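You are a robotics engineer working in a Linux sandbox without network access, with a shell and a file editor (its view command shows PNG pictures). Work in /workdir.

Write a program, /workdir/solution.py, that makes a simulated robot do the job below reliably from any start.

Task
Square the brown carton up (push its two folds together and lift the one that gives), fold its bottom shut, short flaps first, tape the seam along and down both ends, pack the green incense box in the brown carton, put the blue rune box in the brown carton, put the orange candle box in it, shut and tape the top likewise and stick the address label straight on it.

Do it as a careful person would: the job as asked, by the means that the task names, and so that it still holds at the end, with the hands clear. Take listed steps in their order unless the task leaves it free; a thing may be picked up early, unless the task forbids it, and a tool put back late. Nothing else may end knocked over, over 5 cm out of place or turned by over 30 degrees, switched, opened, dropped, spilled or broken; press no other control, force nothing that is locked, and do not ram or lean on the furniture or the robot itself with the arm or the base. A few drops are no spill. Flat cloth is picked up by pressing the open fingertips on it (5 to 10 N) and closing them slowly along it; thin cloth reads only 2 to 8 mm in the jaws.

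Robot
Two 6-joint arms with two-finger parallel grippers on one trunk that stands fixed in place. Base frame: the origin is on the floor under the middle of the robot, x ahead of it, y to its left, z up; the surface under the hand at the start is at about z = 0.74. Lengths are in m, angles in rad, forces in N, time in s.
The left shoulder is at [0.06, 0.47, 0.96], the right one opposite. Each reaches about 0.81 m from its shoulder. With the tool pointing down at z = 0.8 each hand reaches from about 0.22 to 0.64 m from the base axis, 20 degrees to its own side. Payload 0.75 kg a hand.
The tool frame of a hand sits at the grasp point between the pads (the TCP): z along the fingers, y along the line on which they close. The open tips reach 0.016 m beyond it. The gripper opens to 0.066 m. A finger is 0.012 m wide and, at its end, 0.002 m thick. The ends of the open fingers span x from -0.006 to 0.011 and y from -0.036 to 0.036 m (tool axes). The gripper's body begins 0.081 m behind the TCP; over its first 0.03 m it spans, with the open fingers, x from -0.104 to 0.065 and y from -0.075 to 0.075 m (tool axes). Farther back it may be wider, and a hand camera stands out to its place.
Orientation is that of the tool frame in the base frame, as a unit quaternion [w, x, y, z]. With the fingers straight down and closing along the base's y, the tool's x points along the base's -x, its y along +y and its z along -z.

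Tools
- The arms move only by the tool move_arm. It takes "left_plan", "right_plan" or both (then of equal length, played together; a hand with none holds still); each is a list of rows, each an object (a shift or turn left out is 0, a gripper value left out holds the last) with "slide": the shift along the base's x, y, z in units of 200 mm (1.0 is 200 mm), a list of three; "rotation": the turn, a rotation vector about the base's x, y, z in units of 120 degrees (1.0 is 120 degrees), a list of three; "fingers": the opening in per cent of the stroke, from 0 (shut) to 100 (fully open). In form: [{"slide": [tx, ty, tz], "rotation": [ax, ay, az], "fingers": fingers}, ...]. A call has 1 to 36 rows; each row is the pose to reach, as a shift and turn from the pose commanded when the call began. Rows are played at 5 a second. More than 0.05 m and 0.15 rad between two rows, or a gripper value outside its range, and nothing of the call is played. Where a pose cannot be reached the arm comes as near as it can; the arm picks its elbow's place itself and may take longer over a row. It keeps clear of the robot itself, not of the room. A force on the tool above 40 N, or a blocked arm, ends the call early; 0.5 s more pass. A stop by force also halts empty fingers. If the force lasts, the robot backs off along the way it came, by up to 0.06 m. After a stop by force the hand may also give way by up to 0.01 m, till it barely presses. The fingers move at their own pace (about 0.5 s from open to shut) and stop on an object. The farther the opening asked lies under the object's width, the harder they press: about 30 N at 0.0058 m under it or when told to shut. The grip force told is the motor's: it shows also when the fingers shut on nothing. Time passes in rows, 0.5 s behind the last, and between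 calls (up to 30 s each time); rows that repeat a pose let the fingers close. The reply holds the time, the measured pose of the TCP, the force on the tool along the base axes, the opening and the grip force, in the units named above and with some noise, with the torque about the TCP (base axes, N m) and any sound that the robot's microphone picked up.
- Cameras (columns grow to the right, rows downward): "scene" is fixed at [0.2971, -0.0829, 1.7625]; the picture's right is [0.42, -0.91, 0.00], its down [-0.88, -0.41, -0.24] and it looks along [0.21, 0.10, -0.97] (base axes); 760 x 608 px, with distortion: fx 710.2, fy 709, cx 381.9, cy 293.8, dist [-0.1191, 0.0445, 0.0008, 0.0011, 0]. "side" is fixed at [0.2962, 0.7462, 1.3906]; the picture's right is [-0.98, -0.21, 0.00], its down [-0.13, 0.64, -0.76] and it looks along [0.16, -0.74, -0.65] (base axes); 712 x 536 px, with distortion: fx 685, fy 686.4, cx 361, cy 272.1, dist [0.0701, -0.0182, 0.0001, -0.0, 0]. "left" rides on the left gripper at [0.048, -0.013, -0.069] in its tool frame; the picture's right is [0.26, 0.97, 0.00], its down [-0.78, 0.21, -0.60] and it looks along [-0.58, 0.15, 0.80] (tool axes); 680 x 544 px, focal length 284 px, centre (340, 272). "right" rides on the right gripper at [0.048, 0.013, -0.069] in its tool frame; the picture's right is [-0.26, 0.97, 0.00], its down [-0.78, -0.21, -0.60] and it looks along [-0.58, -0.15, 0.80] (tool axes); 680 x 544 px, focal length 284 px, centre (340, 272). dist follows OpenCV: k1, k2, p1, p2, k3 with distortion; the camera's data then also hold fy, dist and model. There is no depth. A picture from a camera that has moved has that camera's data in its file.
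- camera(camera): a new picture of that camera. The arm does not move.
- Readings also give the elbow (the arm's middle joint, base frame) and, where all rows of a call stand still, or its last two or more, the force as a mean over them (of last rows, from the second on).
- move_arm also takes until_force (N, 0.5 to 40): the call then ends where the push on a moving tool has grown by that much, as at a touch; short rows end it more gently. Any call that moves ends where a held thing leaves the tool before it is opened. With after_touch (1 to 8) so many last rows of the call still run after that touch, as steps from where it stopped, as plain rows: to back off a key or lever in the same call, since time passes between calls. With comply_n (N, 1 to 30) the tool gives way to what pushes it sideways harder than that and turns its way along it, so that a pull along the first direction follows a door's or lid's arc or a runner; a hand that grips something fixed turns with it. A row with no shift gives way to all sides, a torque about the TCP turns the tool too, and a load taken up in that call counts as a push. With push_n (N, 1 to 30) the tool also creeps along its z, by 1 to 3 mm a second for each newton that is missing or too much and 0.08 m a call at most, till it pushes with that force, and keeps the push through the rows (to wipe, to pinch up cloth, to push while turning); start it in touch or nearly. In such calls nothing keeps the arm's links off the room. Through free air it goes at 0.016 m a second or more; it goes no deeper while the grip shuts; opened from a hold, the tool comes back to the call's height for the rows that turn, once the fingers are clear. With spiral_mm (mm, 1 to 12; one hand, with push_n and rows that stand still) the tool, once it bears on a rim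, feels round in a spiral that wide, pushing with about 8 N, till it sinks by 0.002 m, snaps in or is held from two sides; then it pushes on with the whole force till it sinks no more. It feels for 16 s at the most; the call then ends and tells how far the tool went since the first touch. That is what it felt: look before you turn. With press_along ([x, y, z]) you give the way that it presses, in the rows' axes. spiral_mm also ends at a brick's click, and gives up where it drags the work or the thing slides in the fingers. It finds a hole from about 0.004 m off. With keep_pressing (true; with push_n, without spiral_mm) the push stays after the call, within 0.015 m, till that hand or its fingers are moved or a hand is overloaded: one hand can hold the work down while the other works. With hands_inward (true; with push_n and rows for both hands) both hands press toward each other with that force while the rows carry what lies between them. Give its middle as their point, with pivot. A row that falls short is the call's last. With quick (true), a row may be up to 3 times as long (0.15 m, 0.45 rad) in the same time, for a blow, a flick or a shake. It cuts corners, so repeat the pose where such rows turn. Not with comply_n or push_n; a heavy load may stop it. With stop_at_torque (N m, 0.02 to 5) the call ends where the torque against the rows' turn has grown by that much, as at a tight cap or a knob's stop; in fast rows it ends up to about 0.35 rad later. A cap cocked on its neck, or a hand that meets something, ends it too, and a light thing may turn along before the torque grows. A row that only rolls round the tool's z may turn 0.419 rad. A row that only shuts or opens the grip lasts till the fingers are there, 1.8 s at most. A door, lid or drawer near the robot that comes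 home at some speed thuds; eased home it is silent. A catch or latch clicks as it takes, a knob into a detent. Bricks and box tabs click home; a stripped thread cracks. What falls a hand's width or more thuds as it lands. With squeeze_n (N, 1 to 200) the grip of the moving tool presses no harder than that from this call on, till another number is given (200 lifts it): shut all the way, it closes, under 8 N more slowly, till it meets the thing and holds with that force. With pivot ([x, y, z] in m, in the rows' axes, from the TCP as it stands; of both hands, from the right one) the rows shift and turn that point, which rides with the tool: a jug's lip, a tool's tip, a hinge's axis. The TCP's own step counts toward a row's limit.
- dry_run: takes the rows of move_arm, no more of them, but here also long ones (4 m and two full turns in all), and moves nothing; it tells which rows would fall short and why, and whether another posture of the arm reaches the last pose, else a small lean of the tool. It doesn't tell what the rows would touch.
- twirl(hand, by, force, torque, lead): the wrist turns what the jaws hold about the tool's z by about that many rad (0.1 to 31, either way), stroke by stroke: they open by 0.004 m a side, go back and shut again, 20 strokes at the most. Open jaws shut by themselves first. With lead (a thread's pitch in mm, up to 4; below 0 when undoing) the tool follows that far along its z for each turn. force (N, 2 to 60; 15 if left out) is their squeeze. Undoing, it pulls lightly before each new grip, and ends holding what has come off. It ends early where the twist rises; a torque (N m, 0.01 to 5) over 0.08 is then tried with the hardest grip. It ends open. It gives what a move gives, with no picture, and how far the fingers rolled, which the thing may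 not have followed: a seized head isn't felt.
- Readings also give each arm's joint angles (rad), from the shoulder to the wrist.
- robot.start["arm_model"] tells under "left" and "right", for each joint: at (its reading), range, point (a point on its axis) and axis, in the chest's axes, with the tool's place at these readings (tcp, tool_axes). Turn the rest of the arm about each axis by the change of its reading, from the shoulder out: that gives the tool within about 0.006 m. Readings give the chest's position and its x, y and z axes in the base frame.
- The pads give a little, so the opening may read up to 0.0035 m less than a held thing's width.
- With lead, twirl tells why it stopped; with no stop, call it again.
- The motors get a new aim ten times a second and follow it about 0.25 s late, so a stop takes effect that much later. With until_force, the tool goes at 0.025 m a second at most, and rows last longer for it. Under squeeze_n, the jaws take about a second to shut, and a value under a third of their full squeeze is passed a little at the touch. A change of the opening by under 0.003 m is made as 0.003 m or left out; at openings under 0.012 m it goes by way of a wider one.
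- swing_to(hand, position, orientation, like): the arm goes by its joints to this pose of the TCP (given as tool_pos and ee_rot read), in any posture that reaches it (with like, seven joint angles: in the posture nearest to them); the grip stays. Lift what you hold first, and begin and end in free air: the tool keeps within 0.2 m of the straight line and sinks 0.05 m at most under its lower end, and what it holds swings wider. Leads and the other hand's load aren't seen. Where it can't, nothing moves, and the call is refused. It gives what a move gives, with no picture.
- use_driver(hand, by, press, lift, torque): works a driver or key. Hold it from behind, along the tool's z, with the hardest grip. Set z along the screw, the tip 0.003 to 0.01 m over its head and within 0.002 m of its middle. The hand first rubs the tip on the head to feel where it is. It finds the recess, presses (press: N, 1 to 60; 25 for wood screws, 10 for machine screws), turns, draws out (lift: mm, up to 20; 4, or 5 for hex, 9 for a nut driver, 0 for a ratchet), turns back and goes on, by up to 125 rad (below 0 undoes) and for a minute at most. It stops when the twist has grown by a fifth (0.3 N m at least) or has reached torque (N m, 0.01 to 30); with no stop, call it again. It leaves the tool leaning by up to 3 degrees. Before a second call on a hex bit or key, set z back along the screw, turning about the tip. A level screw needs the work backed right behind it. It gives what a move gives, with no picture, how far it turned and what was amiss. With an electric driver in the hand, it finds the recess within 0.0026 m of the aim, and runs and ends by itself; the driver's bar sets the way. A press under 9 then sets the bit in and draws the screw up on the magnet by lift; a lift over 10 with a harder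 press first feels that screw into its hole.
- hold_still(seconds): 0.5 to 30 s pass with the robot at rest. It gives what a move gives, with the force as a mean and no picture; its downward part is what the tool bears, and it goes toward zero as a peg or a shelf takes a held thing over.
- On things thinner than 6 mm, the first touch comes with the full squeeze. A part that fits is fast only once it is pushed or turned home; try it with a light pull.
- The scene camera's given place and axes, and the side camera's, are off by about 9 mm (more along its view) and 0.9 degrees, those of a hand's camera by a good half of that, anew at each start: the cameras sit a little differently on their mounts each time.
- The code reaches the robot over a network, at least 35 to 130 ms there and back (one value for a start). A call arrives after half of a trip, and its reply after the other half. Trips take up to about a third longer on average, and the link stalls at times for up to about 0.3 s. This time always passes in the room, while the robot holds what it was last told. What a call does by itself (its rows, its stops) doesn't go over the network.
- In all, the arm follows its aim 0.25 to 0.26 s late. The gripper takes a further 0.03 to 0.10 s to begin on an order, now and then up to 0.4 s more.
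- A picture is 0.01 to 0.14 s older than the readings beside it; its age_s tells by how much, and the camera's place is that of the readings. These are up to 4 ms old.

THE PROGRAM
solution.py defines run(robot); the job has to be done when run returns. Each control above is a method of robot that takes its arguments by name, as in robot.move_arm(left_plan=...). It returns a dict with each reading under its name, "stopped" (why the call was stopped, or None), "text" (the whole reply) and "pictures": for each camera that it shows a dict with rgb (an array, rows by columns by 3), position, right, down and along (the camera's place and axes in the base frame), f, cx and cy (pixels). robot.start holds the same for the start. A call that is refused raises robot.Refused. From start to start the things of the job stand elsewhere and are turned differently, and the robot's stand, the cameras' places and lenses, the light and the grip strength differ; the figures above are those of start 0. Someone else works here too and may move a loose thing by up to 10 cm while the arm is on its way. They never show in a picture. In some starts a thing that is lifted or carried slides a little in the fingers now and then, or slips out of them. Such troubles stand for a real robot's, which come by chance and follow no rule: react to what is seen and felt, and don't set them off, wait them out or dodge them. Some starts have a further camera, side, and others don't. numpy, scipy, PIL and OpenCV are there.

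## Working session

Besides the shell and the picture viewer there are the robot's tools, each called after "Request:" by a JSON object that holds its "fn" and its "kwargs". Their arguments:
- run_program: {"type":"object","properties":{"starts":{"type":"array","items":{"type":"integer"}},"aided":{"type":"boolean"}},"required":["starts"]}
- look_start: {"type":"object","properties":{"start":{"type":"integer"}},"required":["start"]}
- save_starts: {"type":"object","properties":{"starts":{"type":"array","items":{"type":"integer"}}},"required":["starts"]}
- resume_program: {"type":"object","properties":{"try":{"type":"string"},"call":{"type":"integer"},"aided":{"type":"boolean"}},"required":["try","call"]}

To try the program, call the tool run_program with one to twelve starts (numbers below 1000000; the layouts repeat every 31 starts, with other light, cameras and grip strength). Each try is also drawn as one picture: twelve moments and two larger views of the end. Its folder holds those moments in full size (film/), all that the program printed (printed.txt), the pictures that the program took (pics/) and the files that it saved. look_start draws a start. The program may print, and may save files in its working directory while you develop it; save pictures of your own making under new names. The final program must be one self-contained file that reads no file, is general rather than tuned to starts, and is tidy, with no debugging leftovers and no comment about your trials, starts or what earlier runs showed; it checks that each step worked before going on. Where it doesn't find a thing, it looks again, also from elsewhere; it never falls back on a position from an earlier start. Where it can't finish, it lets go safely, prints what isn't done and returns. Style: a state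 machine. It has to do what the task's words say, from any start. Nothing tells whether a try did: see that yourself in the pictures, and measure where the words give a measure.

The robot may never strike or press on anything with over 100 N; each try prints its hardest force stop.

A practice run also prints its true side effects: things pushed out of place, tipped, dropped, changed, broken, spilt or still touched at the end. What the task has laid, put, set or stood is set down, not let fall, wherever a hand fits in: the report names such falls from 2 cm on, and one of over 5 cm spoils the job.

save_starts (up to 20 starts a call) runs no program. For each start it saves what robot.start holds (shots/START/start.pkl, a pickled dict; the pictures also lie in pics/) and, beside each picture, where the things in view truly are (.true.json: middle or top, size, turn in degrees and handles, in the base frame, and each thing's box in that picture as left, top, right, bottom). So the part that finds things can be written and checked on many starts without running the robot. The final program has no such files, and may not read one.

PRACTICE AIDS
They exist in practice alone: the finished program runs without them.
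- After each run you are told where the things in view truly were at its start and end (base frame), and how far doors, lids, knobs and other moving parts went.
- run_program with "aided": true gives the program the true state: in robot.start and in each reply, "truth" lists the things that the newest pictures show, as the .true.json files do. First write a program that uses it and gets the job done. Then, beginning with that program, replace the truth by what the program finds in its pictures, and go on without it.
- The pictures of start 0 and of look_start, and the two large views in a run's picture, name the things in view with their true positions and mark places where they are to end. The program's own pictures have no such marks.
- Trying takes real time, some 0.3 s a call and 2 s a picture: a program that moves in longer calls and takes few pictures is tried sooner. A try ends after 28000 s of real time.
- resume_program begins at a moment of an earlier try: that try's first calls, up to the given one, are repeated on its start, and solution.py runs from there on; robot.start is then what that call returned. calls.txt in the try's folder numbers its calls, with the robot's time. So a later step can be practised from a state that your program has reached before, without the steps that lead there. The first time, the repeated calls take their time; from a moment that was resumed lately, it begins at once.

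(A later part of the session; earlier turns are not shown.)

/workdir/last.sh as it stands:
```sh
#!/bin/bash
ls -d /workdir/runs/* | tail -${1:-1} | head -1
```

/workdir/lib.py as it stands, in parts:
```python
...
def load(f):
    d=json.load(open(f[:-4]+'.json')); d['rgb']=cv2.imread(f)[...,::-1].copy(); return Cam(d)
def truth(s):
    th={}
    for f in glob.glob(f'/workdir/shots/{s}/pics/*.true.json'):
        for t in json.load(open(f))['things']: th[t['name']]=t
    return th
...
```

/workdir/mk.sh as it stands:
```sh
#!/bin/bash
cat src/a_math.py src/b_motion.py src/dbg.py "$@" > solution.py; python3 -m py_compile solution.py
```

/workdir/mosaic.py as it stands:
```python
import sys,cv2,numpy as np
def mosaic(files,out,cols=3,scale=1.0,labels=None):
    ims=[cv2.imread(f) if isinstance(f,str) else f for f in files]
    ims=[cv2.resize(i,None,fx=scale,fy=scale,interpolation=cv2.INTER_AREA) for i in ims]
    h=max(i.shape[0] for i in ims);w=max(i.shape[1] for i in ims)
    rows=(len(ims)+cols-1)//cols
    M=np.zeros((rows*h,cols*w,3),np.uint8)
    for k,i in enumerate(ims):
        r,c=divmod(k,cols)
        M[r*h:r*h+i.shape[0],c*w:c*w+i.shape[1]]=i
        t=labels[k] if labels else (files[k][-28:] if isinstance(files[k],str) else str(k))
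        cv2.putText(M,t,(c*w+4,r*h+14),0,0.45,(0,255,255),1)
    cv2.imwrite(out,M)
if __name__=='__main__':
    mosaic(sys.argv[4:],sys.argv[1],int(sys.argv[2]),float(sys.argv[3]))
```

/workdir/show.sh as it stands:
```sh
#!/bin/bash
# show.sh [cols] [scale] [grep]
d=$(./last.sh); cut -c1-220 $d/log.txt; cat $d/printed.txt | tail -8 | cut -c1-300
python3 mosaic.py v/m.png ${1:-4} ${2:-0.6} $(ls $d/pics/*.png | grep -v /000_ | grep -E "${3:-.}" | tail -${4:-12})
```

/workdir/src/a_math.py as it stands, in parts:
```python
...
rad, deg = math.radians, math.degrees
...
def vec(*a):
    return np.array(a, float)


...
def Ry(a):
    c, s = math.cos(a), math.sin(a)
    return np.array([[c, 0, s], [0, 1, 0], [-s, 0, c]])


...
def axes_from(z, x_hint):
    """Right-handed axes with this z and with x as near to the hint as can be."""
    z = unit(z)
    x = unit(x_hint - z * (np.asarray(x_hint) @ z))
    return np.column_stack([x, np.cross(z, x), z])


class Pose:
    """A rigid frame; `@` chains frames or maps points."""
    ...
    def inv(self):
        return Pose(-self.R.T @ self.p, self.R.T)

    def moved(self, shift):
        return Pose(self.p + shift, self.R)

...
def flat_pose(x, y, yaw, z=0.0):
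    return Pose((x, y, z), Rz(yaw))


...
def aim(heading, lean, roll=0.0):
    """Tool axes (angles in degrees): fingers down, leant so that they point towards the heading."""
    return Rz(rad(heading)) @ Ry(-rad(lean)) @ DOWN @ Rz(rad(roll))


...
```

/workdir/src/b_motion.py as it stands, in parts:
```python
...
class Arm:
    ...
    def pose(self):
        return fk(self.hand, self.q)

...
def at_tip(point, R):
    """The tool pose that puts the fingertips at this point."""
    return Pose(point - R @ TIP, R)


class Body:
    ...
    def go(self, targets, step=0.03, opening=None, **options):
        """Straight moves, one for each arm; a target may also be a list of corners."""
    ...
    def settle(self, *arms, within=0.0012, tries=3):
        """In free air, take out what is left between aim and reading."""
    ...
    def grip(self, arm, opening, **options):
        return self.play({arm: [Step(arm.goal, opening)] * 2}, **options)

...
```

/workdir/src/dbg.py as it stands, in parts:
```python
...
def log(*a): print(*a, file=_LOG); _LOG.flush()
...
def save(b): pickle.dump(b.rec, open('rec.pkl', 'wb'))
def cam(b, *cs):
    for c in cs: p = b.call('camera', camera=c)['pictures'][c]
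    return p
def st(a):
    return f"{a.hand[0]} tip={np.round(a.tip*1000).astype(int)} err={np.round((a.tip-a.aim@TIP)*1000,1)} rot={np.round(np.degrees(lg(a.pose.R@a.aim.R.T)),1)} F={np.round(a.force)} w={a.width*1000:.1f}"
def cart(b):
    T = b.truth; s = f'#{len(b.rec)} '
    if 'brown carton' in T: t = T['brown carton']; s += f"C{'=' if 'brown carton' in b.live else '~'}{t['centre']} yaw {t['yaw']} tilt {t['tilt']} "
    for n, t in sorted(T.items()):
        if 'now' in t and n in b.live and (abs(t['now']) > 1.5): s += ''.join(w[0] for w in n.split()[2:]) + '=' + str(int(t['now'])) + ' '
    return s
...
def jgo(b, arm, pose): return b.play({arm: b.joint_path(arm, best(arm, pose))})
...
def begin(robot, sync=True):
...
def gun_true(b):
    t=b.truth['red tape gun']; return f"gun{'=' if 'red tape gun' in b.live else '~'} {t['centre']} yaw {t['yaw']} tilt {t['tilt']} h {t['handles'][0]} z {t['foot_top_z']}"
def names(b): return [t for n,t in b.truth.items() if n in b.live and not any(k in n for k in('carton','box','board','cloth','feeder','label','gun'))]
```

View /workdir/start0/pics/000_scene.png

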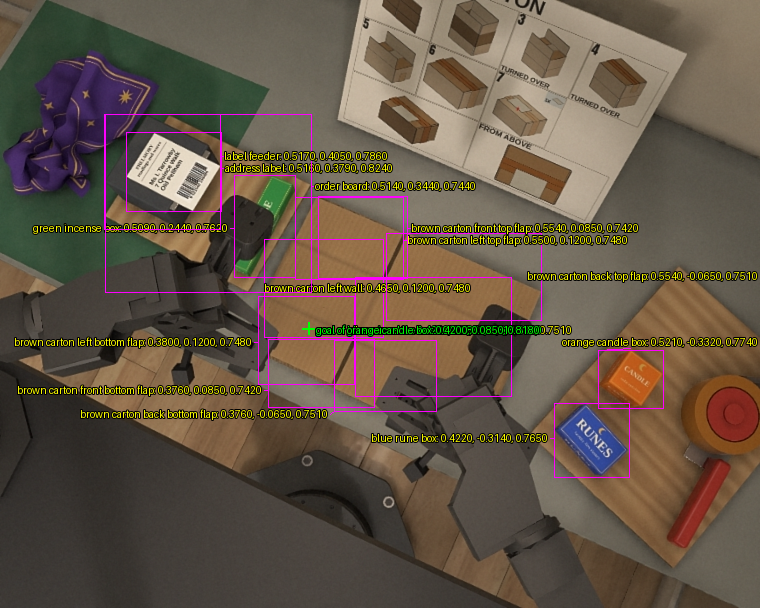

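View /workdir/start0/pics/000_side.png

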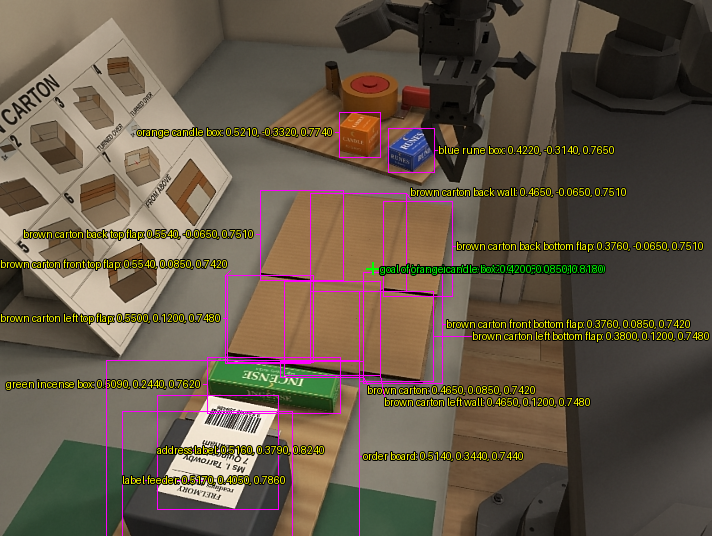

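```bash
cd /workdir && ./show.sh 3 0.7; python3 -c "
import json
for t in json.load(open('shots/6/pics/000_scene.true.json')): print(json.dumps(t)[:600])
" 2>&1 | head -40; nproc; free -g
```

```text
r tip=[ 522 -567  754] err=[-0.8  0.4  0. ] rot=[-0.2 -0.2  0.2] F=[-1. -0.  3.] w=49.9
r tip=[ 521 -566  753] err=[-1.7  0.7 -1.2] rot=[-0.1  0.1  0.2] F=[-6.  1.  3.] w=21.8 33.1
gun= [0.569, -0.522, 0.778] yaw 27.0 tilt 0 h [0.493, -0.58, 0.778] z [0.749, 0.807]
r tip=[ 517 -566  758] err=[-5.6  1.1 -6.4] rot=[-0.   1.1  0.2] F=[ 3. -1. -9.] w=21.8 [-2. -9. -9.  6. -1. -3.]
   gun= [0.565, -0.522, 0.782] yaw 27.0 tilt 1 h [0.49, -0.579, 0.784] z [0.749, 0.814]
r tip=[ 518 -566  778] err=[-4.   0.7 -6.1] rot=[-0.3  1.1  0.3] F=[-0. -1. -9.] w=21.8 [ -4. -11.  -3.  10.  -4.  -5.]
   gun= [0.568, -0.521, 0.795] yaw 27.0 tilt 7 h [0.493, -0.578, 0.807] z [0.746, 0.844]
r tip=[ 518 -565  827] err=[-4.   1.8 -6.7] rot=[-0.2  0.8 -0.1] F=[ 1. -0. -9.] w=21.8 [ -5.  -7. -14.   6.   7. -10.]
   gun= [0.568, -0.52, 0.828] yaw 26.0 tilt 21 h [0.498, -0.575, 0.862] z [0.744, 0.912]
r tip=[ 519 -566  896] err=[-3.2  1.2 -8. ] rot=[-0.2  1.  -0.2] F=[ 1. -1. -9.] w=21.6 [ -4.  -9. -13.   7.   5. -10.]
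   gun= [0.564, -0.523, 0.879] yaw 27.0 tilt 38 h [0.506, -0.571, 0.936] z [0.762, 0.996]
gun= [0.565, -0.523, 0.881] yaw 26.0 tilt 37 h [0.506, -0.571, 0.938] z [0.764, 0.998]
r tip=[ 462 -220 1060] err=[ -1.9   2.5 -12.8] rot=[-0.5  1.7  0.7] F=[ 5.  7. -8.] w=21.6 [ -4. -11. -13.  -5.  16.  -8.]
gun= [0.479, -0.237, 1.001] yaw 0.0 tilt 125 h [0.425, -0.22, 1.078] z [0.857, 1.145]
"time_s"
"things"
2
               total        used        free      shared  buff/cache   available
Mem:               3           0           3           0           0           3
Swap:              0           0           0
```

View /workdir/v/m.png

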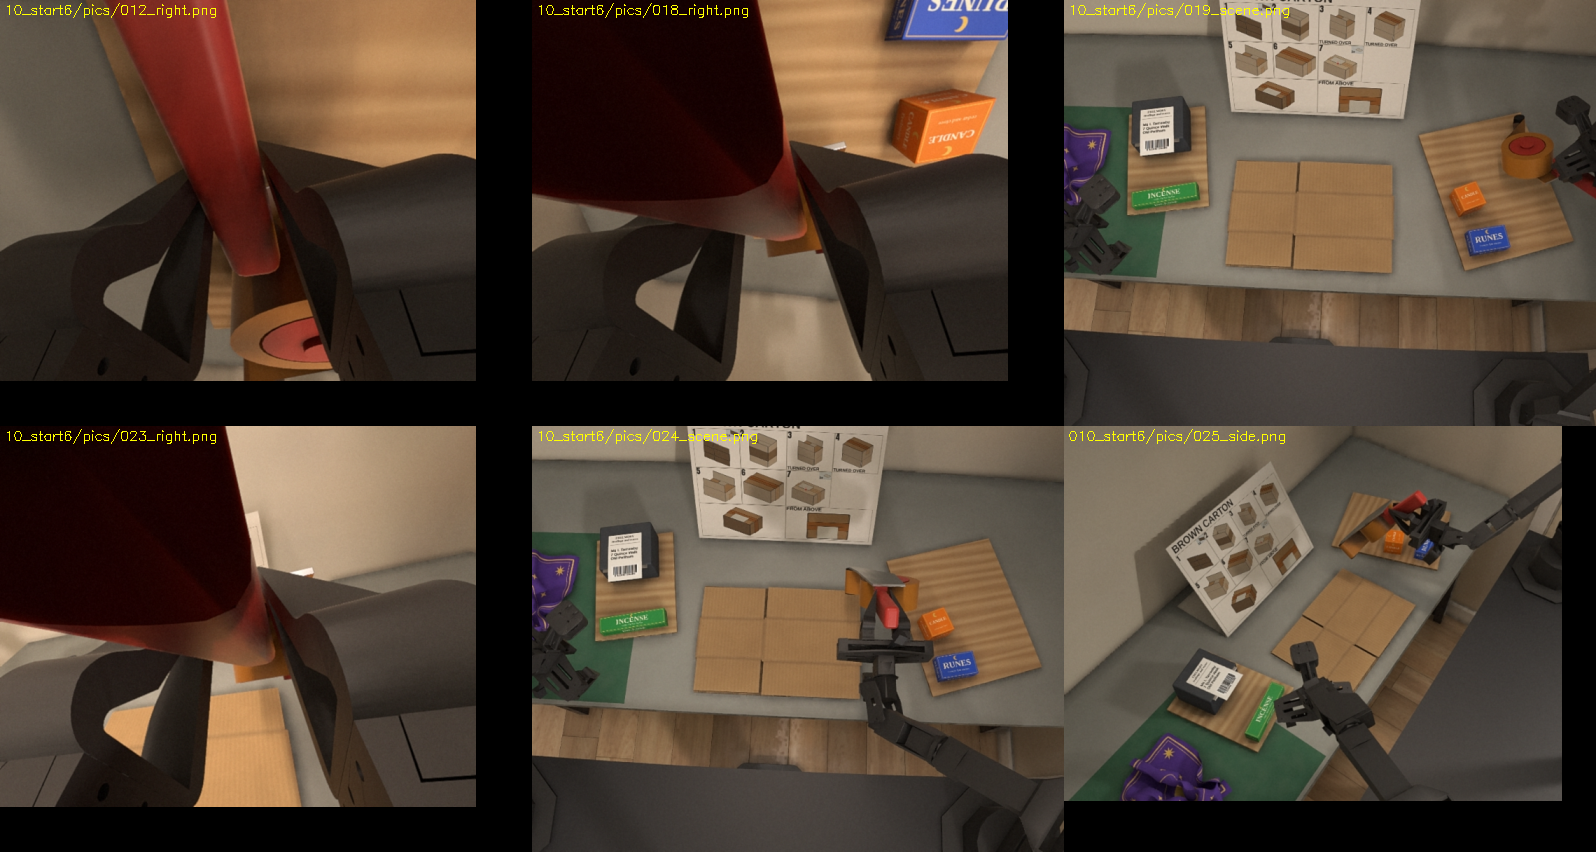

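```bash
cd /workdir && python3 -c "
import json
for t in json.load(open('shots/6/pics/000_scene.true.json'))['things']: print(json.dumps(t)[:420])
" 2>&1 | head -40; cat lib.py; cat src/cam0.py
```

```text
{"name": "brown carton", "centre": [0.465, 0.035, 0.742], "size": [0.22, 0.101, 0.004], "yaw": -90.0, "tilt": 0, "foot_top_z": [0.74, 0.743]}
{"name": "green incense box", "centre": [0.488, 0.293, 0.762], "size": [0.15, 0.036, 0.026], "yaw": -78.0, "tilt": 0, "foot_top_z": [0.749, 0.775], "box": [96, 270, 120, 285]}
{"name": "brown carton inside", "top": [0.42, 0.035, 0.818], "size": [0.208, 0.138], "yaw": -90.0}
{"name": "blue rune box", "centre": [0.417, -0.432, 0.765], "size": [0.085, 0.052, 0.032], "yaw": -78.0, "tilt": 0, "foot_top_z": [0.749, 0.781], "box": [572, 321, 638, 366]}
{"name": "orange candle box", "centre": [0.508, -0.388, 0.774], "size": [0.055, 0.055, 0.05], "yaw": -67.0, "tilt": 0, "foot_top_z": [0.749, 0.799], "box": [550, 259, 604, 310]}
{"name": "address label", "centre": [0.622, 0.315, 0.824], "size": [0.076, 0.114, 0.0], "yaw": -81.0, "tilt": 0, "foot_top_z": [0.823, 0.825], "box": [109, 152, 157, 223]}
{"name": "brown carton back bottom flap", "centre": [0.376, -0.115, 0.751], "handles": [[0.346, -0.151, 0.751]], "moves": "turns", "axis": [0.0, -1.0, 0.0], "pivot": [0.414, -0.115, 0.751], "now": 0.0, "shut_open": [90.0, 0.0], "box": [327, 336, 468, 391]}
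{"name": "brown carton left bottom flap", "centre": [0.38, 0.07, 0.748], "handles": [[0.35, 0.046, 0.749]], "moves": "turns", "axis": [0.0, -1.0, 0.03], "pivot": [0.418, 0.07, 0.748], "now": 0.0, "shut_open": [90.0, 0.0], "box": [230, 331, 327, 382]}
{"name": "brown carton front bottom flap", "centre": [0.376, 0.035, 0.742], "handles": [[0.346, 0.071, 0.742]], "moves": "turns", "axis": [0.0, 1.0, 0.0], "pivot": [0.414, 0.035, 0.742], "now": 0.0, "shut_open": [90.0, 0.0], "box": [231, 337, 370, 387]}
{"name": "brown carton back wall", "centre": [0.465, -0.115, 0.751], "moves": "turns", "axis": [-1.0, 0.0, 0.0], "pivot": [0.465, -0.225, 0.749], "now": 178.0, "shut_open": [90.0, 0.0], "box": [328, 274, 471, 337]}
{"name": "brown carton left wall", "centre": [0.465, 0.07, 0.748], "moves": "turns", "axis": [-1.0, 0.0, 0.0], "pivot": [0.465, -0.005, 0.749], "now": 2.0, "shut_open": [90.0, 0.0], "box": [236, 273, 333, 334]}
{"name": "brown carton left top flap", "centre": [0.55, 0.07, 0.748], "handles": [[0.58, 0.07, 0.748]], "moves": "turns", "axis": [0.0, 1.0, -0.03], "pivot": [0.512, 0.07, 0.748], "now": 0.0, "shut_open": [90.0, 0.0], "box": [241, 230, 334, 276]}
{"name": "brown carton back top flap", "centre": [0.554, -0.115, 0.751], "handles": [[0.584, -0.115, 0.751]], "moves": "turns", "axis": [0.0, 1.0, 0.0], "pivot": [0.516, -0.115, 0.751], "now": 0.0, "shut_open": [90.0, 0.0], "box": [335, 230, 469, 279]}
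{"name": "brown carton front top flap", "centre": [0.554, 0.035, 0.742], "handles": [[0.584, 0.035, 0.742]], "moves": "turns", "axis": [0.0, -1.0, 0.0], "pivot": [0.516, 0.035, 0.742], "now": 0.0, "shut_open": [90.0, 0.0], "box": [247, 229, 338, 276]}
{"name": "order board", "centre": [0.587, 0.309, 0.744], "size": [0.19, 0.26, 0.009], "yaw": -81.0, "tilt": 0, "foot_top_z": [0.74, 0.749], "box": [91, 151, 208, 290]}
import json,glob,pickle,sys,os
exec(open('/workdir/src/kin.py').read()); exec(open('/workdir/src/cam0.py').read())
from mosaic import mosaic
def load(f):
    d=json.load(open(f[:-4]+'.json')); d['rgb']=cv2.imread(f)[...,::-1].copy(); return Cam(d)
def truth(s):
    th={}
    for f in glob.glob(f'/workdir/shots/{s}/pics/*.true.json'):
        for t in json.load(open(f))['things']: th[t['name']]=t
    return th
def grid(im,res,step=0.02):
    im=im.copy(); h,w=im.shape[:2]; k=step/res
    for i in range(-40,41):
        x=int(round(w/2+i*k)); y=int(round(h/2-i*k))
        ov=im.copy(); cv2.line(ov,(x,0),(x,h),(0,255,255),1); cv2.line(ov,(0,y),(w,y),(0,255,255),1); im=cv2.addWeighted(ov,0.3,im,0.7,0)
        cv2.putText(im,str(int(round(i*step*1000))),(x+1,h-4),0,0.35,(255,255,0),1); cv2.putText(im,str(int(round(i*step*1000))),(2,y-1),0,0.35,(255,255,0),1)
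    return im
import cv2
class Cam:
    def __init__(s,d):
        s.rgb=d.get('rgb'); s.pos=np.array(d['position'],float)
        u,_,v=np.linalg.svd(np.column_stack([d['right'],d['down'],d['along']])); s.R=u@v
        s.fx=d['f']; s.fy=d.get('fy',d['f']); s.cx=d['cx']; s.cy=d['cy']; s.dist=np.array(d.get('dist',[0]*5),float)
    def proj(s,P):
        c=(np.asarray(P,float)-s.pos)@s.R
        zz=np.maximum(c[...,2],1e-3)
        x,y=c[...,0]/zz,c[...,1]/zz
        k1,k2,p1,p2,k3=s.dist; r=x*x+y*y; g=1+r*(k1+r*(k2+r*k3))
        return np.stack([s.fx*(x*g+2*p1*x*y+p2*(r+2*x*x))+s.cx, s.fy*(y*g+p1*(r+2*y*y)+2*p2*x*y)+s.cy],-1)
    def ray(s,uv):
        uv=np.asarray(uv,float); K=np.array([[s.fx,0,s.cx],[0,s.fy,s.cy],[0,0,1]])
        n=cv2.undistortPoints(uv.reshape(-1,1,2),K,s.dist).reshape(uv.shape)
        return np.concatenate([n,np.ones(n.shape[:-1]+(1,))],-1)@s.R.T
    def at(s,uv,z):
        d=s.ray(uv); return s.pos+d*((z-s.pos[2])/d[...,2])[...,None]
    def rect(s,o,a,b,w,h,res):
        """picture of the plane through o; a to the right, b up"""
        u=(np.arange(w)-w/2)*res; v=(h/2-np.arange(h))*res
        P=o+u[None,:,None]*a+v[:,None,None]*b
        m=s.proj(P).astype(np.float32)
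        return cv2.remap(s.rgb,m[...,0],m[...,1],cv2.INTER_CUBIC)
```

```bash
cd /workdir && cat > ex/e8.py <<'EOF'
def gunpose(b):
    t=b.truth['red tape gun']; return flat_pose(t['centre'][0],t['centre'][1],rad(t['yaw']),0.778)@Pose((0.141,-0.05,0))
def run(robot):
    b=begin(robot); L,R=b.left,b.right
    G=flat_pose(0.569,-0.523,rad(27),0.778)@Pose((0.141,-0.05,0))
    b.go({L:at_tip(vec(0.35,0.3,0.95),aim(-40,20))})
    first=True
    for gx,gz,beta in((-0.172,-0.008,0),(-0.172,0.003,0),(-0.175,-0.008,25),(-0.18,-0.004,35)):
        GRIP=Pose((gx,0.032,gz),Ry(-rad(beta))@axes_from(-Z,-X))
        T=G@GRIP
        if first: jgo(b,R,T.moved(Z*0.12)); first=False
        b.go({R:T.moved(Z*0.06)},opening=0.04); b.settle(R); b.go({R:T},0.015); log('GRIP',gx,gz,beta,st(R))
        b.grip(R,0,squeeze_n=200); log(st(R),R.squeeze); cam(b,'right'); log(gun_true(b))
        for dz in(0.015,0.04,0.07,0.04):
            b.go({R:T.moved(Z*dz)},0.01); log(st(R),np.round((R.goal-R.q)*1e3)); log('  ',gun_true(b))
        cam(b,'side')
        b.go({R:T.moved(Z*0.002)},0.01); b.grip(R,0.04); b.go({R:T.moved(Z*0.06)}); log('  back',gun_true(b)); G=gunpose(b)
    save(b)
EOF
./mk.sh ex/e8.py
```

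```text
(no output)
```

Request:
{"fn": "run_program", "kwargs": {"starts": [6], "aided": true}}

```text
start 6: the program ran to its end; ended at 59 s after 57 calls; force stops 0; side effects: none; picture: runs/011_start6/film.png
truly, at the start (base frame, m): brown carton middle [0.465, 0.035, 0.742], turned -90.0 degrees; green incense box middle [0.488, 0.293, 0.762], turned -78.0 degrees; brown carton inside top [0.42, 0.035, 0.818], turned -90.0 degrees; blue rune box middle [0.417, -0.432, 0.765], turned -78.0 degrees; orange candle box middle [0.508, -0.388, 0.774], turned -67.0 degrees; address label middle [0.622, 0.315, 0.824], turned -81.0 degrees; brown carton back bottom flap middle [0.376, -0.115, 0.751], turned to 0.0 degrees (shut 90.0, open 0.0); brown carton left bottom flap middle [0.38, 0.07, 0.748], turned to 0.0 degrees (shut 90.0, open 0.0); brown carton front bottom flap middle [0.376, 0.035, 0.742], turned to 0.0 degrees (shut 90.0, open 0.0); brown carton back wall middle [0.465, -0.115, 0.751], turned to 178.0 degrees (shut 90.0, open 0.0); brown carton left wall middle [0.465, 0.07, 0.748], turned to 2.0 degrees (shut 90.0, open 0.0); brown carton left top flap middle [0.55, 0.07, 0.748], turned to 0.0 degrees (shut 90.0, open 0.0); brown carton back top flap middle [0.554, -0.115, 0.751], turned to 0.0 degrees (shut 90.0, open 0.0); brown carton front top flap middle [0.554, 0.035, 0.742], turned to 0.0 degrees (shut 90.0, open 0.0); order board middle [0.587, 0.309, 0.744], turned -81.0 degrees
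truly, at the end (base frame, m): green incense box middle [0.488, 0.293, 0.762], turned -78.0 degrees; brown carton inside top [0.42, 0.035, 0.818], turned -90.0 degrees; blue rune box middle [0.417, -0.432, 0.765], turned -78.0 degrees; orange candle box middle [0.508, -0.388, 0.774], turned -67.0 degrees; address label middle [0.622, 0.315, 0.824], turned -81.0 degrees; red tape gun middle [0.57, -0.527, 0.778], turned 26.0 degrees; tape gun board middle [0.552, -0.464, 0.744], turned -73.0 degrees; brown carton left bottom flap middle [0.38, 0.07, 0.748], turned to 0.0 degrees (shut 90.0, open 0.0); order board middle [0.587, 0.309, 0.744], turned -81.0 degrees; brown carton left wall middle [0.465, 0.07, 0.748], turned to 2.0 degrees (shut 90.0, open 0.0); brown carton front bottom flap middle [0.376, 0.035, 0.742], turned to 0.0 degrees (shut 90.0, open 0.0); label feeder middle [0.647, 0.319, 0.786], turned -81.0 degrees; purple moon cloth middle [0.518, 0.555, 0.763], its own corners [[0.45, 0.593, 0.74], [0.437, 0.482, 0.741], [0.657, 0.464, 0.74], [0.576, 0.664, 0.74]], 38% lying open; brown carton left top flap middle [0.55, 0.07, 0.748], turned to 0.0 degrees (shut 90.0, open 0.0); brown carton front top flap middle [0.554, 0.035, 0.742], turned to 0.0 degrees (shut 90.0, open 0.0)
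truly, parts that move: brown carton back bottom flap turns from 90 (shut) to 0 (open) degrees: 0 at the start, 0 to 0 on the way, 0 at the end; brown carton left bottom flap turns from 90 (shut) to 0 (open) degrees: 0 at the start, 0 to 0 on the way, 0 at the end; brown carton front bottom flap turns from 90 (shut) to 0 (open) degrees: 0 at the start, 0 to 0 on the way, 0 at the end; brown carton back wall turns from 90 (shut) to 0 (open) degrees: 178 at the start, 178 to 178 on the way, 178 at the end; brown carton left wall turns from 90 (shut) to 0 (open) degrees: 2 at the start, 2 to 2 on the way, 2 at the end; brown carton left top flap turns from 90 (shut) to 0 (open) degrees: 0 at the start, 0 to 0 on the way, 0 at the end; brown carton back top flap turns from 90 (shut) to 0 (open) degrees: 0 at the start, 0 to 0 on the way, 0 at the end; brown carton front top flap turns from 90 (shut) to 0 (open) degrees: 0 at the start, 0 to 0 on the way, 0 at the end
```

```bash
cd /workdir && ./show.sh 4 0.6
```

```text
GRIP -0.172 -0.008 0 r tip=[ 544 -563  759] err=[-3.3 -8.5  4.7] rot=[-0.2  0.2 -0.4] F=[-7. -2. 13.] w=40.3
r tip=[ 545 -560  757] err=[-2.3 -5.7  2.9] rot=[-0.1 -0.1 -0.2] F=[-2. -1. 12.] w=21.9 33.6
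gun= [0.574, -0.525, 0.778] yaw 28.0 tilt 0 h [0.499, -0.584, 0.778] z [0.749, 0.807]
r tip=[ 541 -558  761] err=[-6.7 -3.9 -8.1] rot=[ 0.   1.2 -0.7] F=[ 3.  0. -8.] w=21.9 [  9. -11. -11.   4.   2.  -6.]
   gun= [0.571, -0.524, 0.781] yaw 27.0 tilt 1 h [0.495, -0.581, 0.782] z [0.749, 0.813]
r tip=[ 541 -559  785] err=[-6.1 -4.7 -9.2] rot=[-0.3  1.  -0.8] F=[ -0.  -0. -10.] w=21.9 [  8. -11. -14.   9.   9. -10.]
   gun= [0.573, -0.524, 0.8] yaw 26.0 tilt 8 h [0.497, -0.58, 0.813] z [0.751, 0.849]
r tip=[ 542 -558  815] err=[-5.  -3.7 -8.7] rot=[-0.3  1.  -0.8] F=[ 0. -0. -9.] w=21.9 [  6. -11. -13.   9.   8. -13.]
   gun= [0.575, -0.522, 0.824] yaw 26.0 tilt 17 h [0.502, -0.577, 0.851] z [0.751, 0.896]
r tip=[ 545 -559  793] err=[-2.7 -4.4 -1.4] rot=[-0.3  0.2 -0.9] F=[-0. -1.  3.] w=21.8 [  7.   2.  -9.   7.   6. -13.]
   gun= [0.577, -0.523, 0.805] yaw 25.0 tilt 11 h [0.502, -0.578, 0.824] z [0.746, 0.864]
  back gun= [0.575, -0.525, 0.778] yaw 26.0 tilt 0 h [0.498, -0.581, 0.778] z [0.749, 0.807]
GRIP -0.172 0.003 0 r tip=[ 552 -561  769] err=[-0.8 -5.4  3.6] rot=[-0.1 -0.1 -0.4] F=[-2. -1.  8.] w=40.0
r tip=[ 552 -560  768] err=[-1.2 -3.9  2.6] rot=[-0.3  0.1 -0.2] F=[-6. -1.  7.] w=21.8 32.6
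gun= [0.577, -0.527, 0.778] yaw 27.0 tilt 0 h [0.502, -0.585, 0.778] z [0.749, 0.807]
r tip=[ 549 -559  774] err=[-3.8 -2.9 -6. ] rot=[-0.2  0.8 -0.4] F=[ 4. -0. -9.] w=21.8 [ 5. -9. -5.  6.  1. -6.]
   gun= [0.575, -0.526, 0.783] yaw 26.0 tilt 1 h [0.499, -0.583, 0.786] z [0.75, 0.816]
r tip=[ 548 -559  798] err=[-4.6 -2.9 -6.7] rot=[-0.1  1.1 -0.5] F=[  1.  -0. -10.] w=21.8 [  5. -11.  -6.   6.  -2.  -6.]
   gun= [0.575, -0.526, 0.807] yaw 26.0 tilt 2 h [0.498, -0.583, 0.81] z [0.772, 0.841]
r tip=[ 549 -559  828] err=[-4.3 -3.1 -7.1] rot=[-0.2  1.1 -0.5] F=[  1.  -1. -10.] w=21.8 [  5. -11.  -7.   7.  -0.  -6.]
   gun= [0.575, -0.526, 0.836] yaw 26.0 tilt 2 h [0.498, -0.583, 0.839] z [0.802, 0.871]
r tip=[ 549 -559  801] err=[-3.4 -3.2 -4. ] rot=[-0.4  0.5 -0.3] F=[ 1. -1. -1.] w=21.8 [  4.  -2. -11.   9.   6.  -6.]
   gun= [0.576, -0.527, 0.81] yaw 26.0 tilt 1 h [0.499, -0.583, 0.813] z [0.777, 0.843]
  back gun= [0.577, -0.527, 0.778] yaw 26.0 tilt 0 h [0.5, -0.584, 0.778] z [0.749, 0.807]
GRIP -0.175 -0.008 25 r tip=[ 558 -556  755] err=[-0.1  0.6  0.6] rot=[ 0.2 -0.4  0.3] F=[2. 0. 3.] w=39.7
r tip=[ 558 -556  755] err=[0.  0.2 0.4] rot=[ 0.1 -0.5  0.2] F=[-0. -1.  5.] w=21.8 32.7
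gun= [0.577, -0.527, 0.778] yaw 26.0 tilt 0 h [0.5, -0.584, 0.778] z [0.749, 0.807]
r tip=[ 553 -555  761] err=[-5.6  0.8 -8.6] rot=[0.3 0.9 0.2] F=[ 10.  -3. -10.] w=21.8 [  3. -12. -10.  -9.   2.  15.]
   gun= [0.572, -0.527, 0.784] yaw 26.0 tilt 1 h [0.495, -0.583, 0.785] z [0.752, 0.815]
r tip=[ 553 -555  787] err=[-5.5  1.2 -7.2] rot=[0.4 0.8 0.4] F=[  0.   1. -10.] w=21.8 [  3.  -9. -11. -10.  -1.  18.]
   gun= [0.572, -0.526, 0.81] yaw 26.0 tilt 1 h [0.495, -0.583, 0.811] z [0.779, 0.841]
r tip=[ 553 -556  816] err=[-5.6  0.1 -8.1] rot=[0.2 1.  0.3] F=[  1.   1. -10.] w=21.8 [  4.  -9. -12.  -3.   1.  11.]
   gun= [0.572, -0.527, 0.839] yaw 26.0 tilt 1 h [0.495, -0.584, 0.84] z [0.807, 0.871]
r tip=[ 554 -556  790] err=[-4.4 -0.2 -4.6] rot=[0.2 0.5 0.2] F=[ 1. -0. -0.] w=21.8 [  4.  -3. -12.  -8.   3.  15.]
   gun= [0.573, -0.528, 0.813] yaw 26.0 tilt 0 h [0.496, -0.584, 0.813] z [0.782, 0.843]
  back gun= [0.572, -0.527, 0.778] yaw 26.0 tilt 0 h [0.496, -0.583, 0.778] z [0.749, 0.807]
GRIP -0.18 -0.004 35 r tip=[ 549 -556  760] err=[-2.   0.8  0.5] rot=[ 0.2 -0.1  0.1] F=[-5.  3.  4.] w=39.8
r tip=[ 550 -557  760] err=[-1.3  0.3  0.1] rot=[ 0.1 -0.2  0.1] F=[-6.  3.  3.] w=21.8 32.8
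gun= [0.572, -0.526, 0.778] yaw 26.0 tilt 0 h [0.496, -0.583, 0.778] z [0.749, 0.807]
r tip=[ 546 -557  768] err=[-5.2  0.5 -6.9] rot=[0.1 0.8 0.2] F=[  7.  -3. -11.] w=21.8 [  2.  -9. -10.  -1.   2.   9.]
   gun= [0.569, -0.526, 0.785] yaw 26.0 tilt 1 h [0.493, -0.583, 0.787] z [0.754, 0.817]
r tip=[ 546 -557  791] err=[-5.6  0.6 -8.3] rot=[ 0.3  1.  -0.2] F=[  3.  -0. -10.] w=21.8 [  2. -10. -12.  -4.   4.   5.]
   gun= [0.569, -0.526, 0.808] yaw 26.0 tilt 2 h [0.492, -0.582, 0.812] z [0.773, 0.844]
r tip=[ 547 -557  822] err=[-4.5  0.5 -7.7] rot=[ 0.3  1.  -0. ] F=[ 2. -0. -9.] w=21.9 [  2. -10.  -8.   2.   1.   0.]
   gun= [0.571, -0.526, 0.837] yaw 26.0 tilt 4 h [0.494, -0.582, 0.844] z [0.797, 0.878]
r tip=[ 548 -556  795] err=[-3.2  1.  -4.1] rot=[0.1 0.2 0.3] F=[1. 0. 1.] w=21.8 [  2.  -5.  -9. -13.   0.  21.]
   gun= [0.572, -0.525, 0.811] yaw 26.0 tilt 4 h [0.495, -0.582, 0.817] z [0.77, 0.851]
  back gun= [0.57, -0.527, 0.778] yaw 26.0 tilt 0 h [0.493, -0.583, 0.778] z [0.749, 0.807]
```

View /workdir/v/m.png

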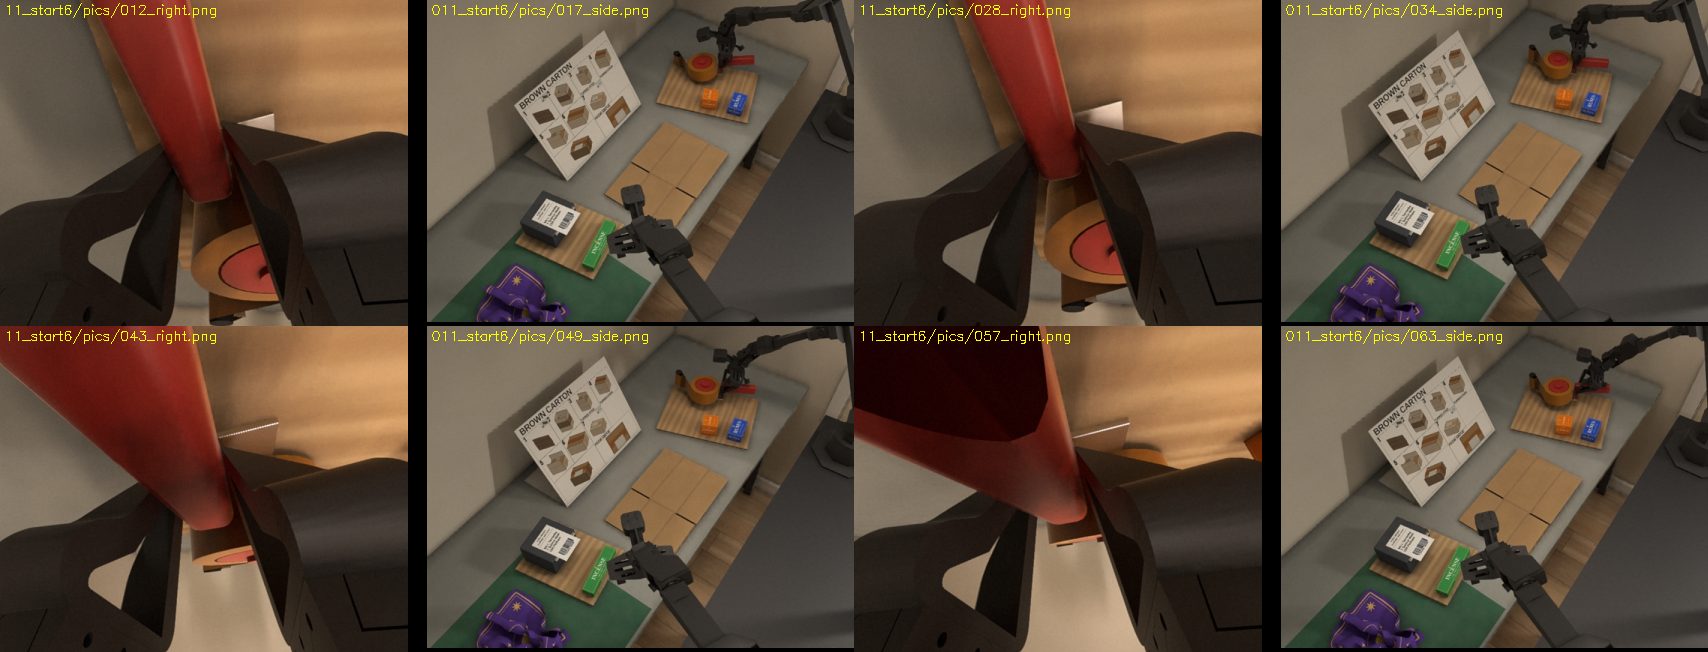

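```bash
cd /workdir && cat > ex/gun.py <<'EOF'
def gunR(th,psi):
    t=vec(math.cos(rad(th)),math.sin(rad(th)),0); gx=-(math.cos(rad(psi))*t+math.sin(rad(psi))*Z); gz=-np.cross(t,Z)
    return np.column_stack([gx,np.cross(gz,gx),gz])
GRIP=Pose((-0.175,0.032,-0.005),Ry(-rad(20))@axes_from(-Z,-X))
def take_gun(b):
    R=b.right
    G=flat_pose(0.569,-0.523,rad(27),0.778)@Pose((0.141,-0.05,0)); T=G@GRIP
    jgo(b,R,T.moved(Z*0.12)); b.go({R:T.moved(Z*0.06)},opening=0.04); b.settle(R); b.go({R:T},0.015)
    b.grip(R,0); R.load=(4.6,GRIP.inv()@vec(-0.12,0.04,0))
    b.go({R:T.moved(Z*0.03)},0.008); b.go({R:T.moved(Z*0.16)},0.015)
def gun_err(b):
    t=b.truth['red tape gun']; G=b.right.pose@GRIP.inv()
    return f"gun{'=' if 'red tape gun' in b.live else '~'} dc={np.round(G.R.T@(t['centre']-G@vec(-0.141,0.05,0))*1000)} dh={np.round(G.R.T@(t['handles'][0]-G@vec(-0.235,0.032,0))*1000)} w={b.right.width*1000:.1f}"
EOF
cat > ex/e9.py <<'EOF'
def run(robot):
    b=begin(robot); L,R=b.left,b.right
    b.go({L:at_tip(vec(0.4,0.15,0.85),aim(-70,40))},opening=0.0)
    take_gun(b); cam(b,'scene'); log(gun_err(b))
    def G(x,z,psi): return Pose((x,-0.14,z),gunR(180,psi))@GRIP
    jgo(b,R,G(0.54,0.85,70)); b.settle(R); cam(b,'right','side','left'); log(st(R),gun_err(b))
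    b.go({L:at_tip(vec(0.465,0.02,0.79),aim(-70,30))}); b.go({L:at_tip(vec(0.465,0.02,0.742),aim(-70,30))},0.01)
    for z in(0.785,0.77,0.764,0.76):
        b.go({R:G(0.54,z,70)},0.01); log(z,st(R),gun_err(b))
    cam(b,'side')
    for x in(0.52,0.49,0.45,0.42):
        b.go({R:G(x,0.76,70)},0.008); log(x,st(R),gun_err(b),cart(b)[:60])
    cam(b,'side','left')
    b.go({R:G(0.39,0.79,70)},0.008); log('up',st(R),gun_err(b)); cam(b,'side','left')
    log(names(b))
    for psi in(85,100,115):
        b.go({R:[G(0.39,0.79,psi-7),G(0.39,0.79,psi)]},0.008); log(psi,st(R),gun_err(b)); cam(b,'side')
    b.go({R:G(0.36,0.82,115)},0.008); log('away',st(R),gun_err(b)); cam(b,'side','left','scene')
    log(names(b)); log([r[2]['text'][:300] for r in b.rec[-6:-3]])
    save(b)
EOF
./mk.sh ex/gun.py ex/e9.py
```

```text
(no output)
```

Request:
{"fn": "run_program", "kwargs": {"starts": [6], "aided": true}}

```text
start 6: the program ran to its end; ended at 47 s after 43 calls; force stops 0; side effects: order carton left is still touched; order gun is still touched; picture: runs/012_start6/film.png
truly, at the start (base frame, m): brown carton middle [0.465, 0.035, 0.742], turned -90.0 degrees; green incense box middle [0.488, 0.293, 0.762], turned -78.0 degrees; brown carton inside top [0.42, 0.035, 0.818], turned -90.0 degrees; blue rune box middle [0.417, -0.432, 0.765], turned -78.0 degrees; orange candle box middle [0.508, -0.388, 0.774], turned -67.0 degrees; address label middle [0.622, 0.315, 0.824], turned -81.0 degrees; brown carton back bottom flap middle [0.376, -0.115, 0.751], turned to 0.0 degrees (shut 90.0, open 0.0); brown carton left bottom flap middle [0.38, 0.07, 0.748], turned to 0.0 degrees (shut 90.0, open 0.0); brown carton front bottom flap middle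 [0.376, 0.035, 0.742], turned to 0.0 degrees (shut 90.0, open 0.0); brown carton back wall middle [0.465, -0.115, 0.751], turned to 178.0 degrees (shut 90.0, open 0.0); brown carton left wall middle [0.465, 0.07, 0.748], turned to 2.0 degrees (shut 90.0, open 0.0); brown carton left top flap middle [0.55, 0.07, 0.748], turned to 0.0 degrees (shut 90.0, open 0.0); brown carton back top flap middle [0.554, -0.115, 0.751], turned to 0.0 degrees (shut 90.0, open 0.0); brown carton front top flap middle [0.554, 0.035, 0.742], turned to 0.0 degrees (shut 90.0, open 0.0); order board middle [0.587, 0.309, 0.744], turned -81.0 degrees
truly, at the end (base frame, m): brown carton middle [0.469, 0.03, 0.742], turned -90.0 degrees; green incense box middle [0.488, 0.293, 0.762], turned -78.0 degrees; brown carton inside top [0.425, 0.03, 0.818], turned -90.0 degrees; blue rune box middle [0.417, -0.432, 0.765], turned -78.0 degrees; orange candle box middle [0.508, -0.388, 0.774], turned -67.0 degrees; address label middle [0.622, 0.315, 0.824], turned -81.0 degrees; brown carton left wall middle [0.469, 0.065, 0.748], turned to 2.0 degrees (shut 90.0, open 0.0); red tape gun middle [0.466, -0.137, 0.926], turned 179.0 degrees; brown carton front bottom flap middle [0.38, 0.03, 0.742], turned to 0.0 degrees (shut 90.0, open 0.0); brown carton left bottom flap middle [0.385, 0.065, 0.748], turned to 0.0 degrees (shut 90.0, open 0.0); brown carton front top flap middle [0.558, 0.029, 0.742], turned to 0.0 degrees (shut 90.0, open 0.0); brown carton left top flap middle [0.554, 0.064, 0.748], turned to 0.0 degrees (shut 90.0, open 0.0); brown carton back wall middle [0.469, -0.12, 0.751], turned to 178.0 degrees (shut 90.0, open 0.0); brown carton back bottom flap middle [0.38, -0.12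, 0.751], turned to 0.0 degrees (shut 90.0, open 0.0); brown carton back top flap middle [0.557, -0.121, 0.751], turned to 0.5 degrees (shut 90.0, open 0.0); order board middle [0.587, 0.309, 0.744], turned -81.0 degrees
truly, parts that move: brown carton back bottom flap turns from 90 (shut) to 0 (open) degrees: 0 at the start, 0 to 0 on the way, 0 at the end; brown carton left bottom flap turns from 90 (shut) to 0 (open) degrees: 0 at the start, 0 to 0 on the way, 0 at the end; brown carton front bottom flap turns from 90 (shut) to 0 (open) degrees: 0 at the start, 0 to 0 on the way, 0 at the end; brown carton back wall turns from 90 (shut) to 0 (open) degrees: 178 at the start, 178 to 178 on the way, 178 at the end; brown carton left wall turns from 90 (shut) to 0 (open) degrees: 2 at the start, 2 to 2 on the way, 2 at the end; brown carton left top flap turns from 90 (shut) to 0 (open) degrees: 0 at the start, 0 to 0 on the way, 0 at the end; brown carton back top flap turns from 90 (shut) to 0 (open) degrees: 0 at the start, 0 to 0.5 on the way, 0.5 at the end; brown carton front top flap turns from 90 (shut) to 0 (open) degrees: 0 at the start, 0 to 0.1 on the way, 0 at the end
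```

```bash
cd /workdir && ./show.sh 4 0.7 . 16
```

```text
gun= dc=[1. 0. 0.] dh=[1. 1. 1.] w=21.8
r tip=[ 511 -118 1023] err=[-0.3  0.8  0.7] rot=[-0.2 -0.   0.2] F=[-2. -1. -9.] w=21.8 gun= dc=[-1.  2. -2.] dh=[-1.  2. -2.] w=21.8
0.785 r tip=[ 510 -118  958] err=[-1.6  1.3  0.2] rot=[-0.3 -0.4  0.4] F=[ 2. -0.  0.] w=21.8 gun= dc=[-1.  1. -2.] dh=[-0.  2. -1.] w=21.8
0.77 r tip=[ 509 -118  942] err=[-2.4  1.4 -0.4] rot=[-0.3 -0.4  0.5] F=[ 1. -0. -1.] w=21.8 gun= dc=[-0.  0. -1.] dh=[-0.  2. -1.] w=21.8
0.764 r tip=[ 509 -117  936] err=[-1.8  1.7 -0.3] rot=[-0.3 -0.5  0.6] F=[2. 0. 1.] w=21.8 gun= dc=[-1.  1. -1.] dh=[-0.  2. -1.] w=21.8
0.76 r tip=[ 510 -117  936] err=[-0.9  2.2  3.2] rot=[ 0.  -0.8  0.4] F=[-0. -1.  2.] w=21.8 gun= dc=[-1.  1. -2.] dh=[-1.  2. -1.] w=21.8
0.52 r tip=[ 492 -118  936] err=[0.5 0.8 3.5] rot=[ 0.1 -1.2  0.8] F=[ 9.  3. -5.] w=21.8 gun= dc=[-1.  1. -2.] dh=[-0.  2. -2.] w=21.8 #25 C=[0.469, 0.03, 0.742] yaw -90.0 tilt 0 bw=178 lw=2 
0.49 r tip=[ 461 -117  936] err=[-0.7  2.   3.7] rot=[ 0.2 -1.2  0.9] F=[ 8.  3. -6.] w=21.8 gun= dc=[-1.  1. -1.] dh=[-0.  2. -1.] w=21.8 #26 C=[0.469, 0.03, 0.742] yaw -90.0 tilt 0 bw=178 lw=2 
0.45 r tip=[ 420 -118  936] err=[-0.8  0.6  3.6] rot=[-0.1 -1.3  1.2] F=[ 8.  2. -3.] w=21.8 gun= dc=[-1.  1. -2.] dh=[-1.  1. -1.] w=21.8 #27 C=[0.469, 0.03, 0.742] yaw -90.0 tilt 0 bw=178 lw=2 
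0.42 r tip=[ 389 -118  936] err=[-2.4  0.9  4. ] rot=[ 0.  -1.4  1.3] F=[ 8.  3. -4.] w=21.8 gun= dc=[-0.  1. -1.] dh=[-0.  2. -1.] w=21.8 #28 C=[0.469, 0.03, 0.742] yaw -90.0 tilt 0 bw=178 lw=2 
up r tip=[ 357 -119  958] err=[-4.  -0.  -4.1] rot=[-0.7 -0.2  1.3] F=[ 7.  3. -9.] w=21.8 gun= dc=[ 0.  1. -2.] dh=[ 1.  2. -1.] w=21.8
[]
85 r tip=[ 404 -118  963] err=[-2.9  0.6 -1. ] rot=[-0.4  0.1  0.8] F=[-3. -1. -4.] w=21.8 gun= dc=[-1.  1. -1.] dh=[-1.  2. -1.] w=21.8
100 r tip=[ 449 -118  954] err=[-2.7  0.9 -0. ] rot=[-0.1  0.4  0.5] F=[-9. -2. -3.] w=21.8 gun= dc=[-2.  1. -2.] dh=[-1.  2. -1.] w=21.8
115 r tip=[ 491 -118  934] err=[-0.8  1.   1.6] rot=[0.  0.7 0.2] F=[-8. -2. -3.] w=21.8 gun= dc=[-3.  1. -2.] dh=[-2.  2. -1.] w=21.8
away r tip=[ 461 -118  961] err=[-0.4  1.5 -1.7] rot=[-0.1  1.  -0.2] F=[10.  2. -8.] w=21.8 gun= dc=[-3.  1. -2.] dh=[-2.  3. -2.] w=21.8
[]
['time: 44.7\nleft_tool_pos: [0.4731, 0.0264, 0.7738]\nleft_ee_rot: [0.223, 0.513, 0.811, -0.172]\nleft_wrist_force: [-4.1, 2.8, 9.1]\nleft_wrist_torque: [0.1, 0.13, -0.01]\nleft_gripper_width: 0.0\nleft_finger_force: 25
```

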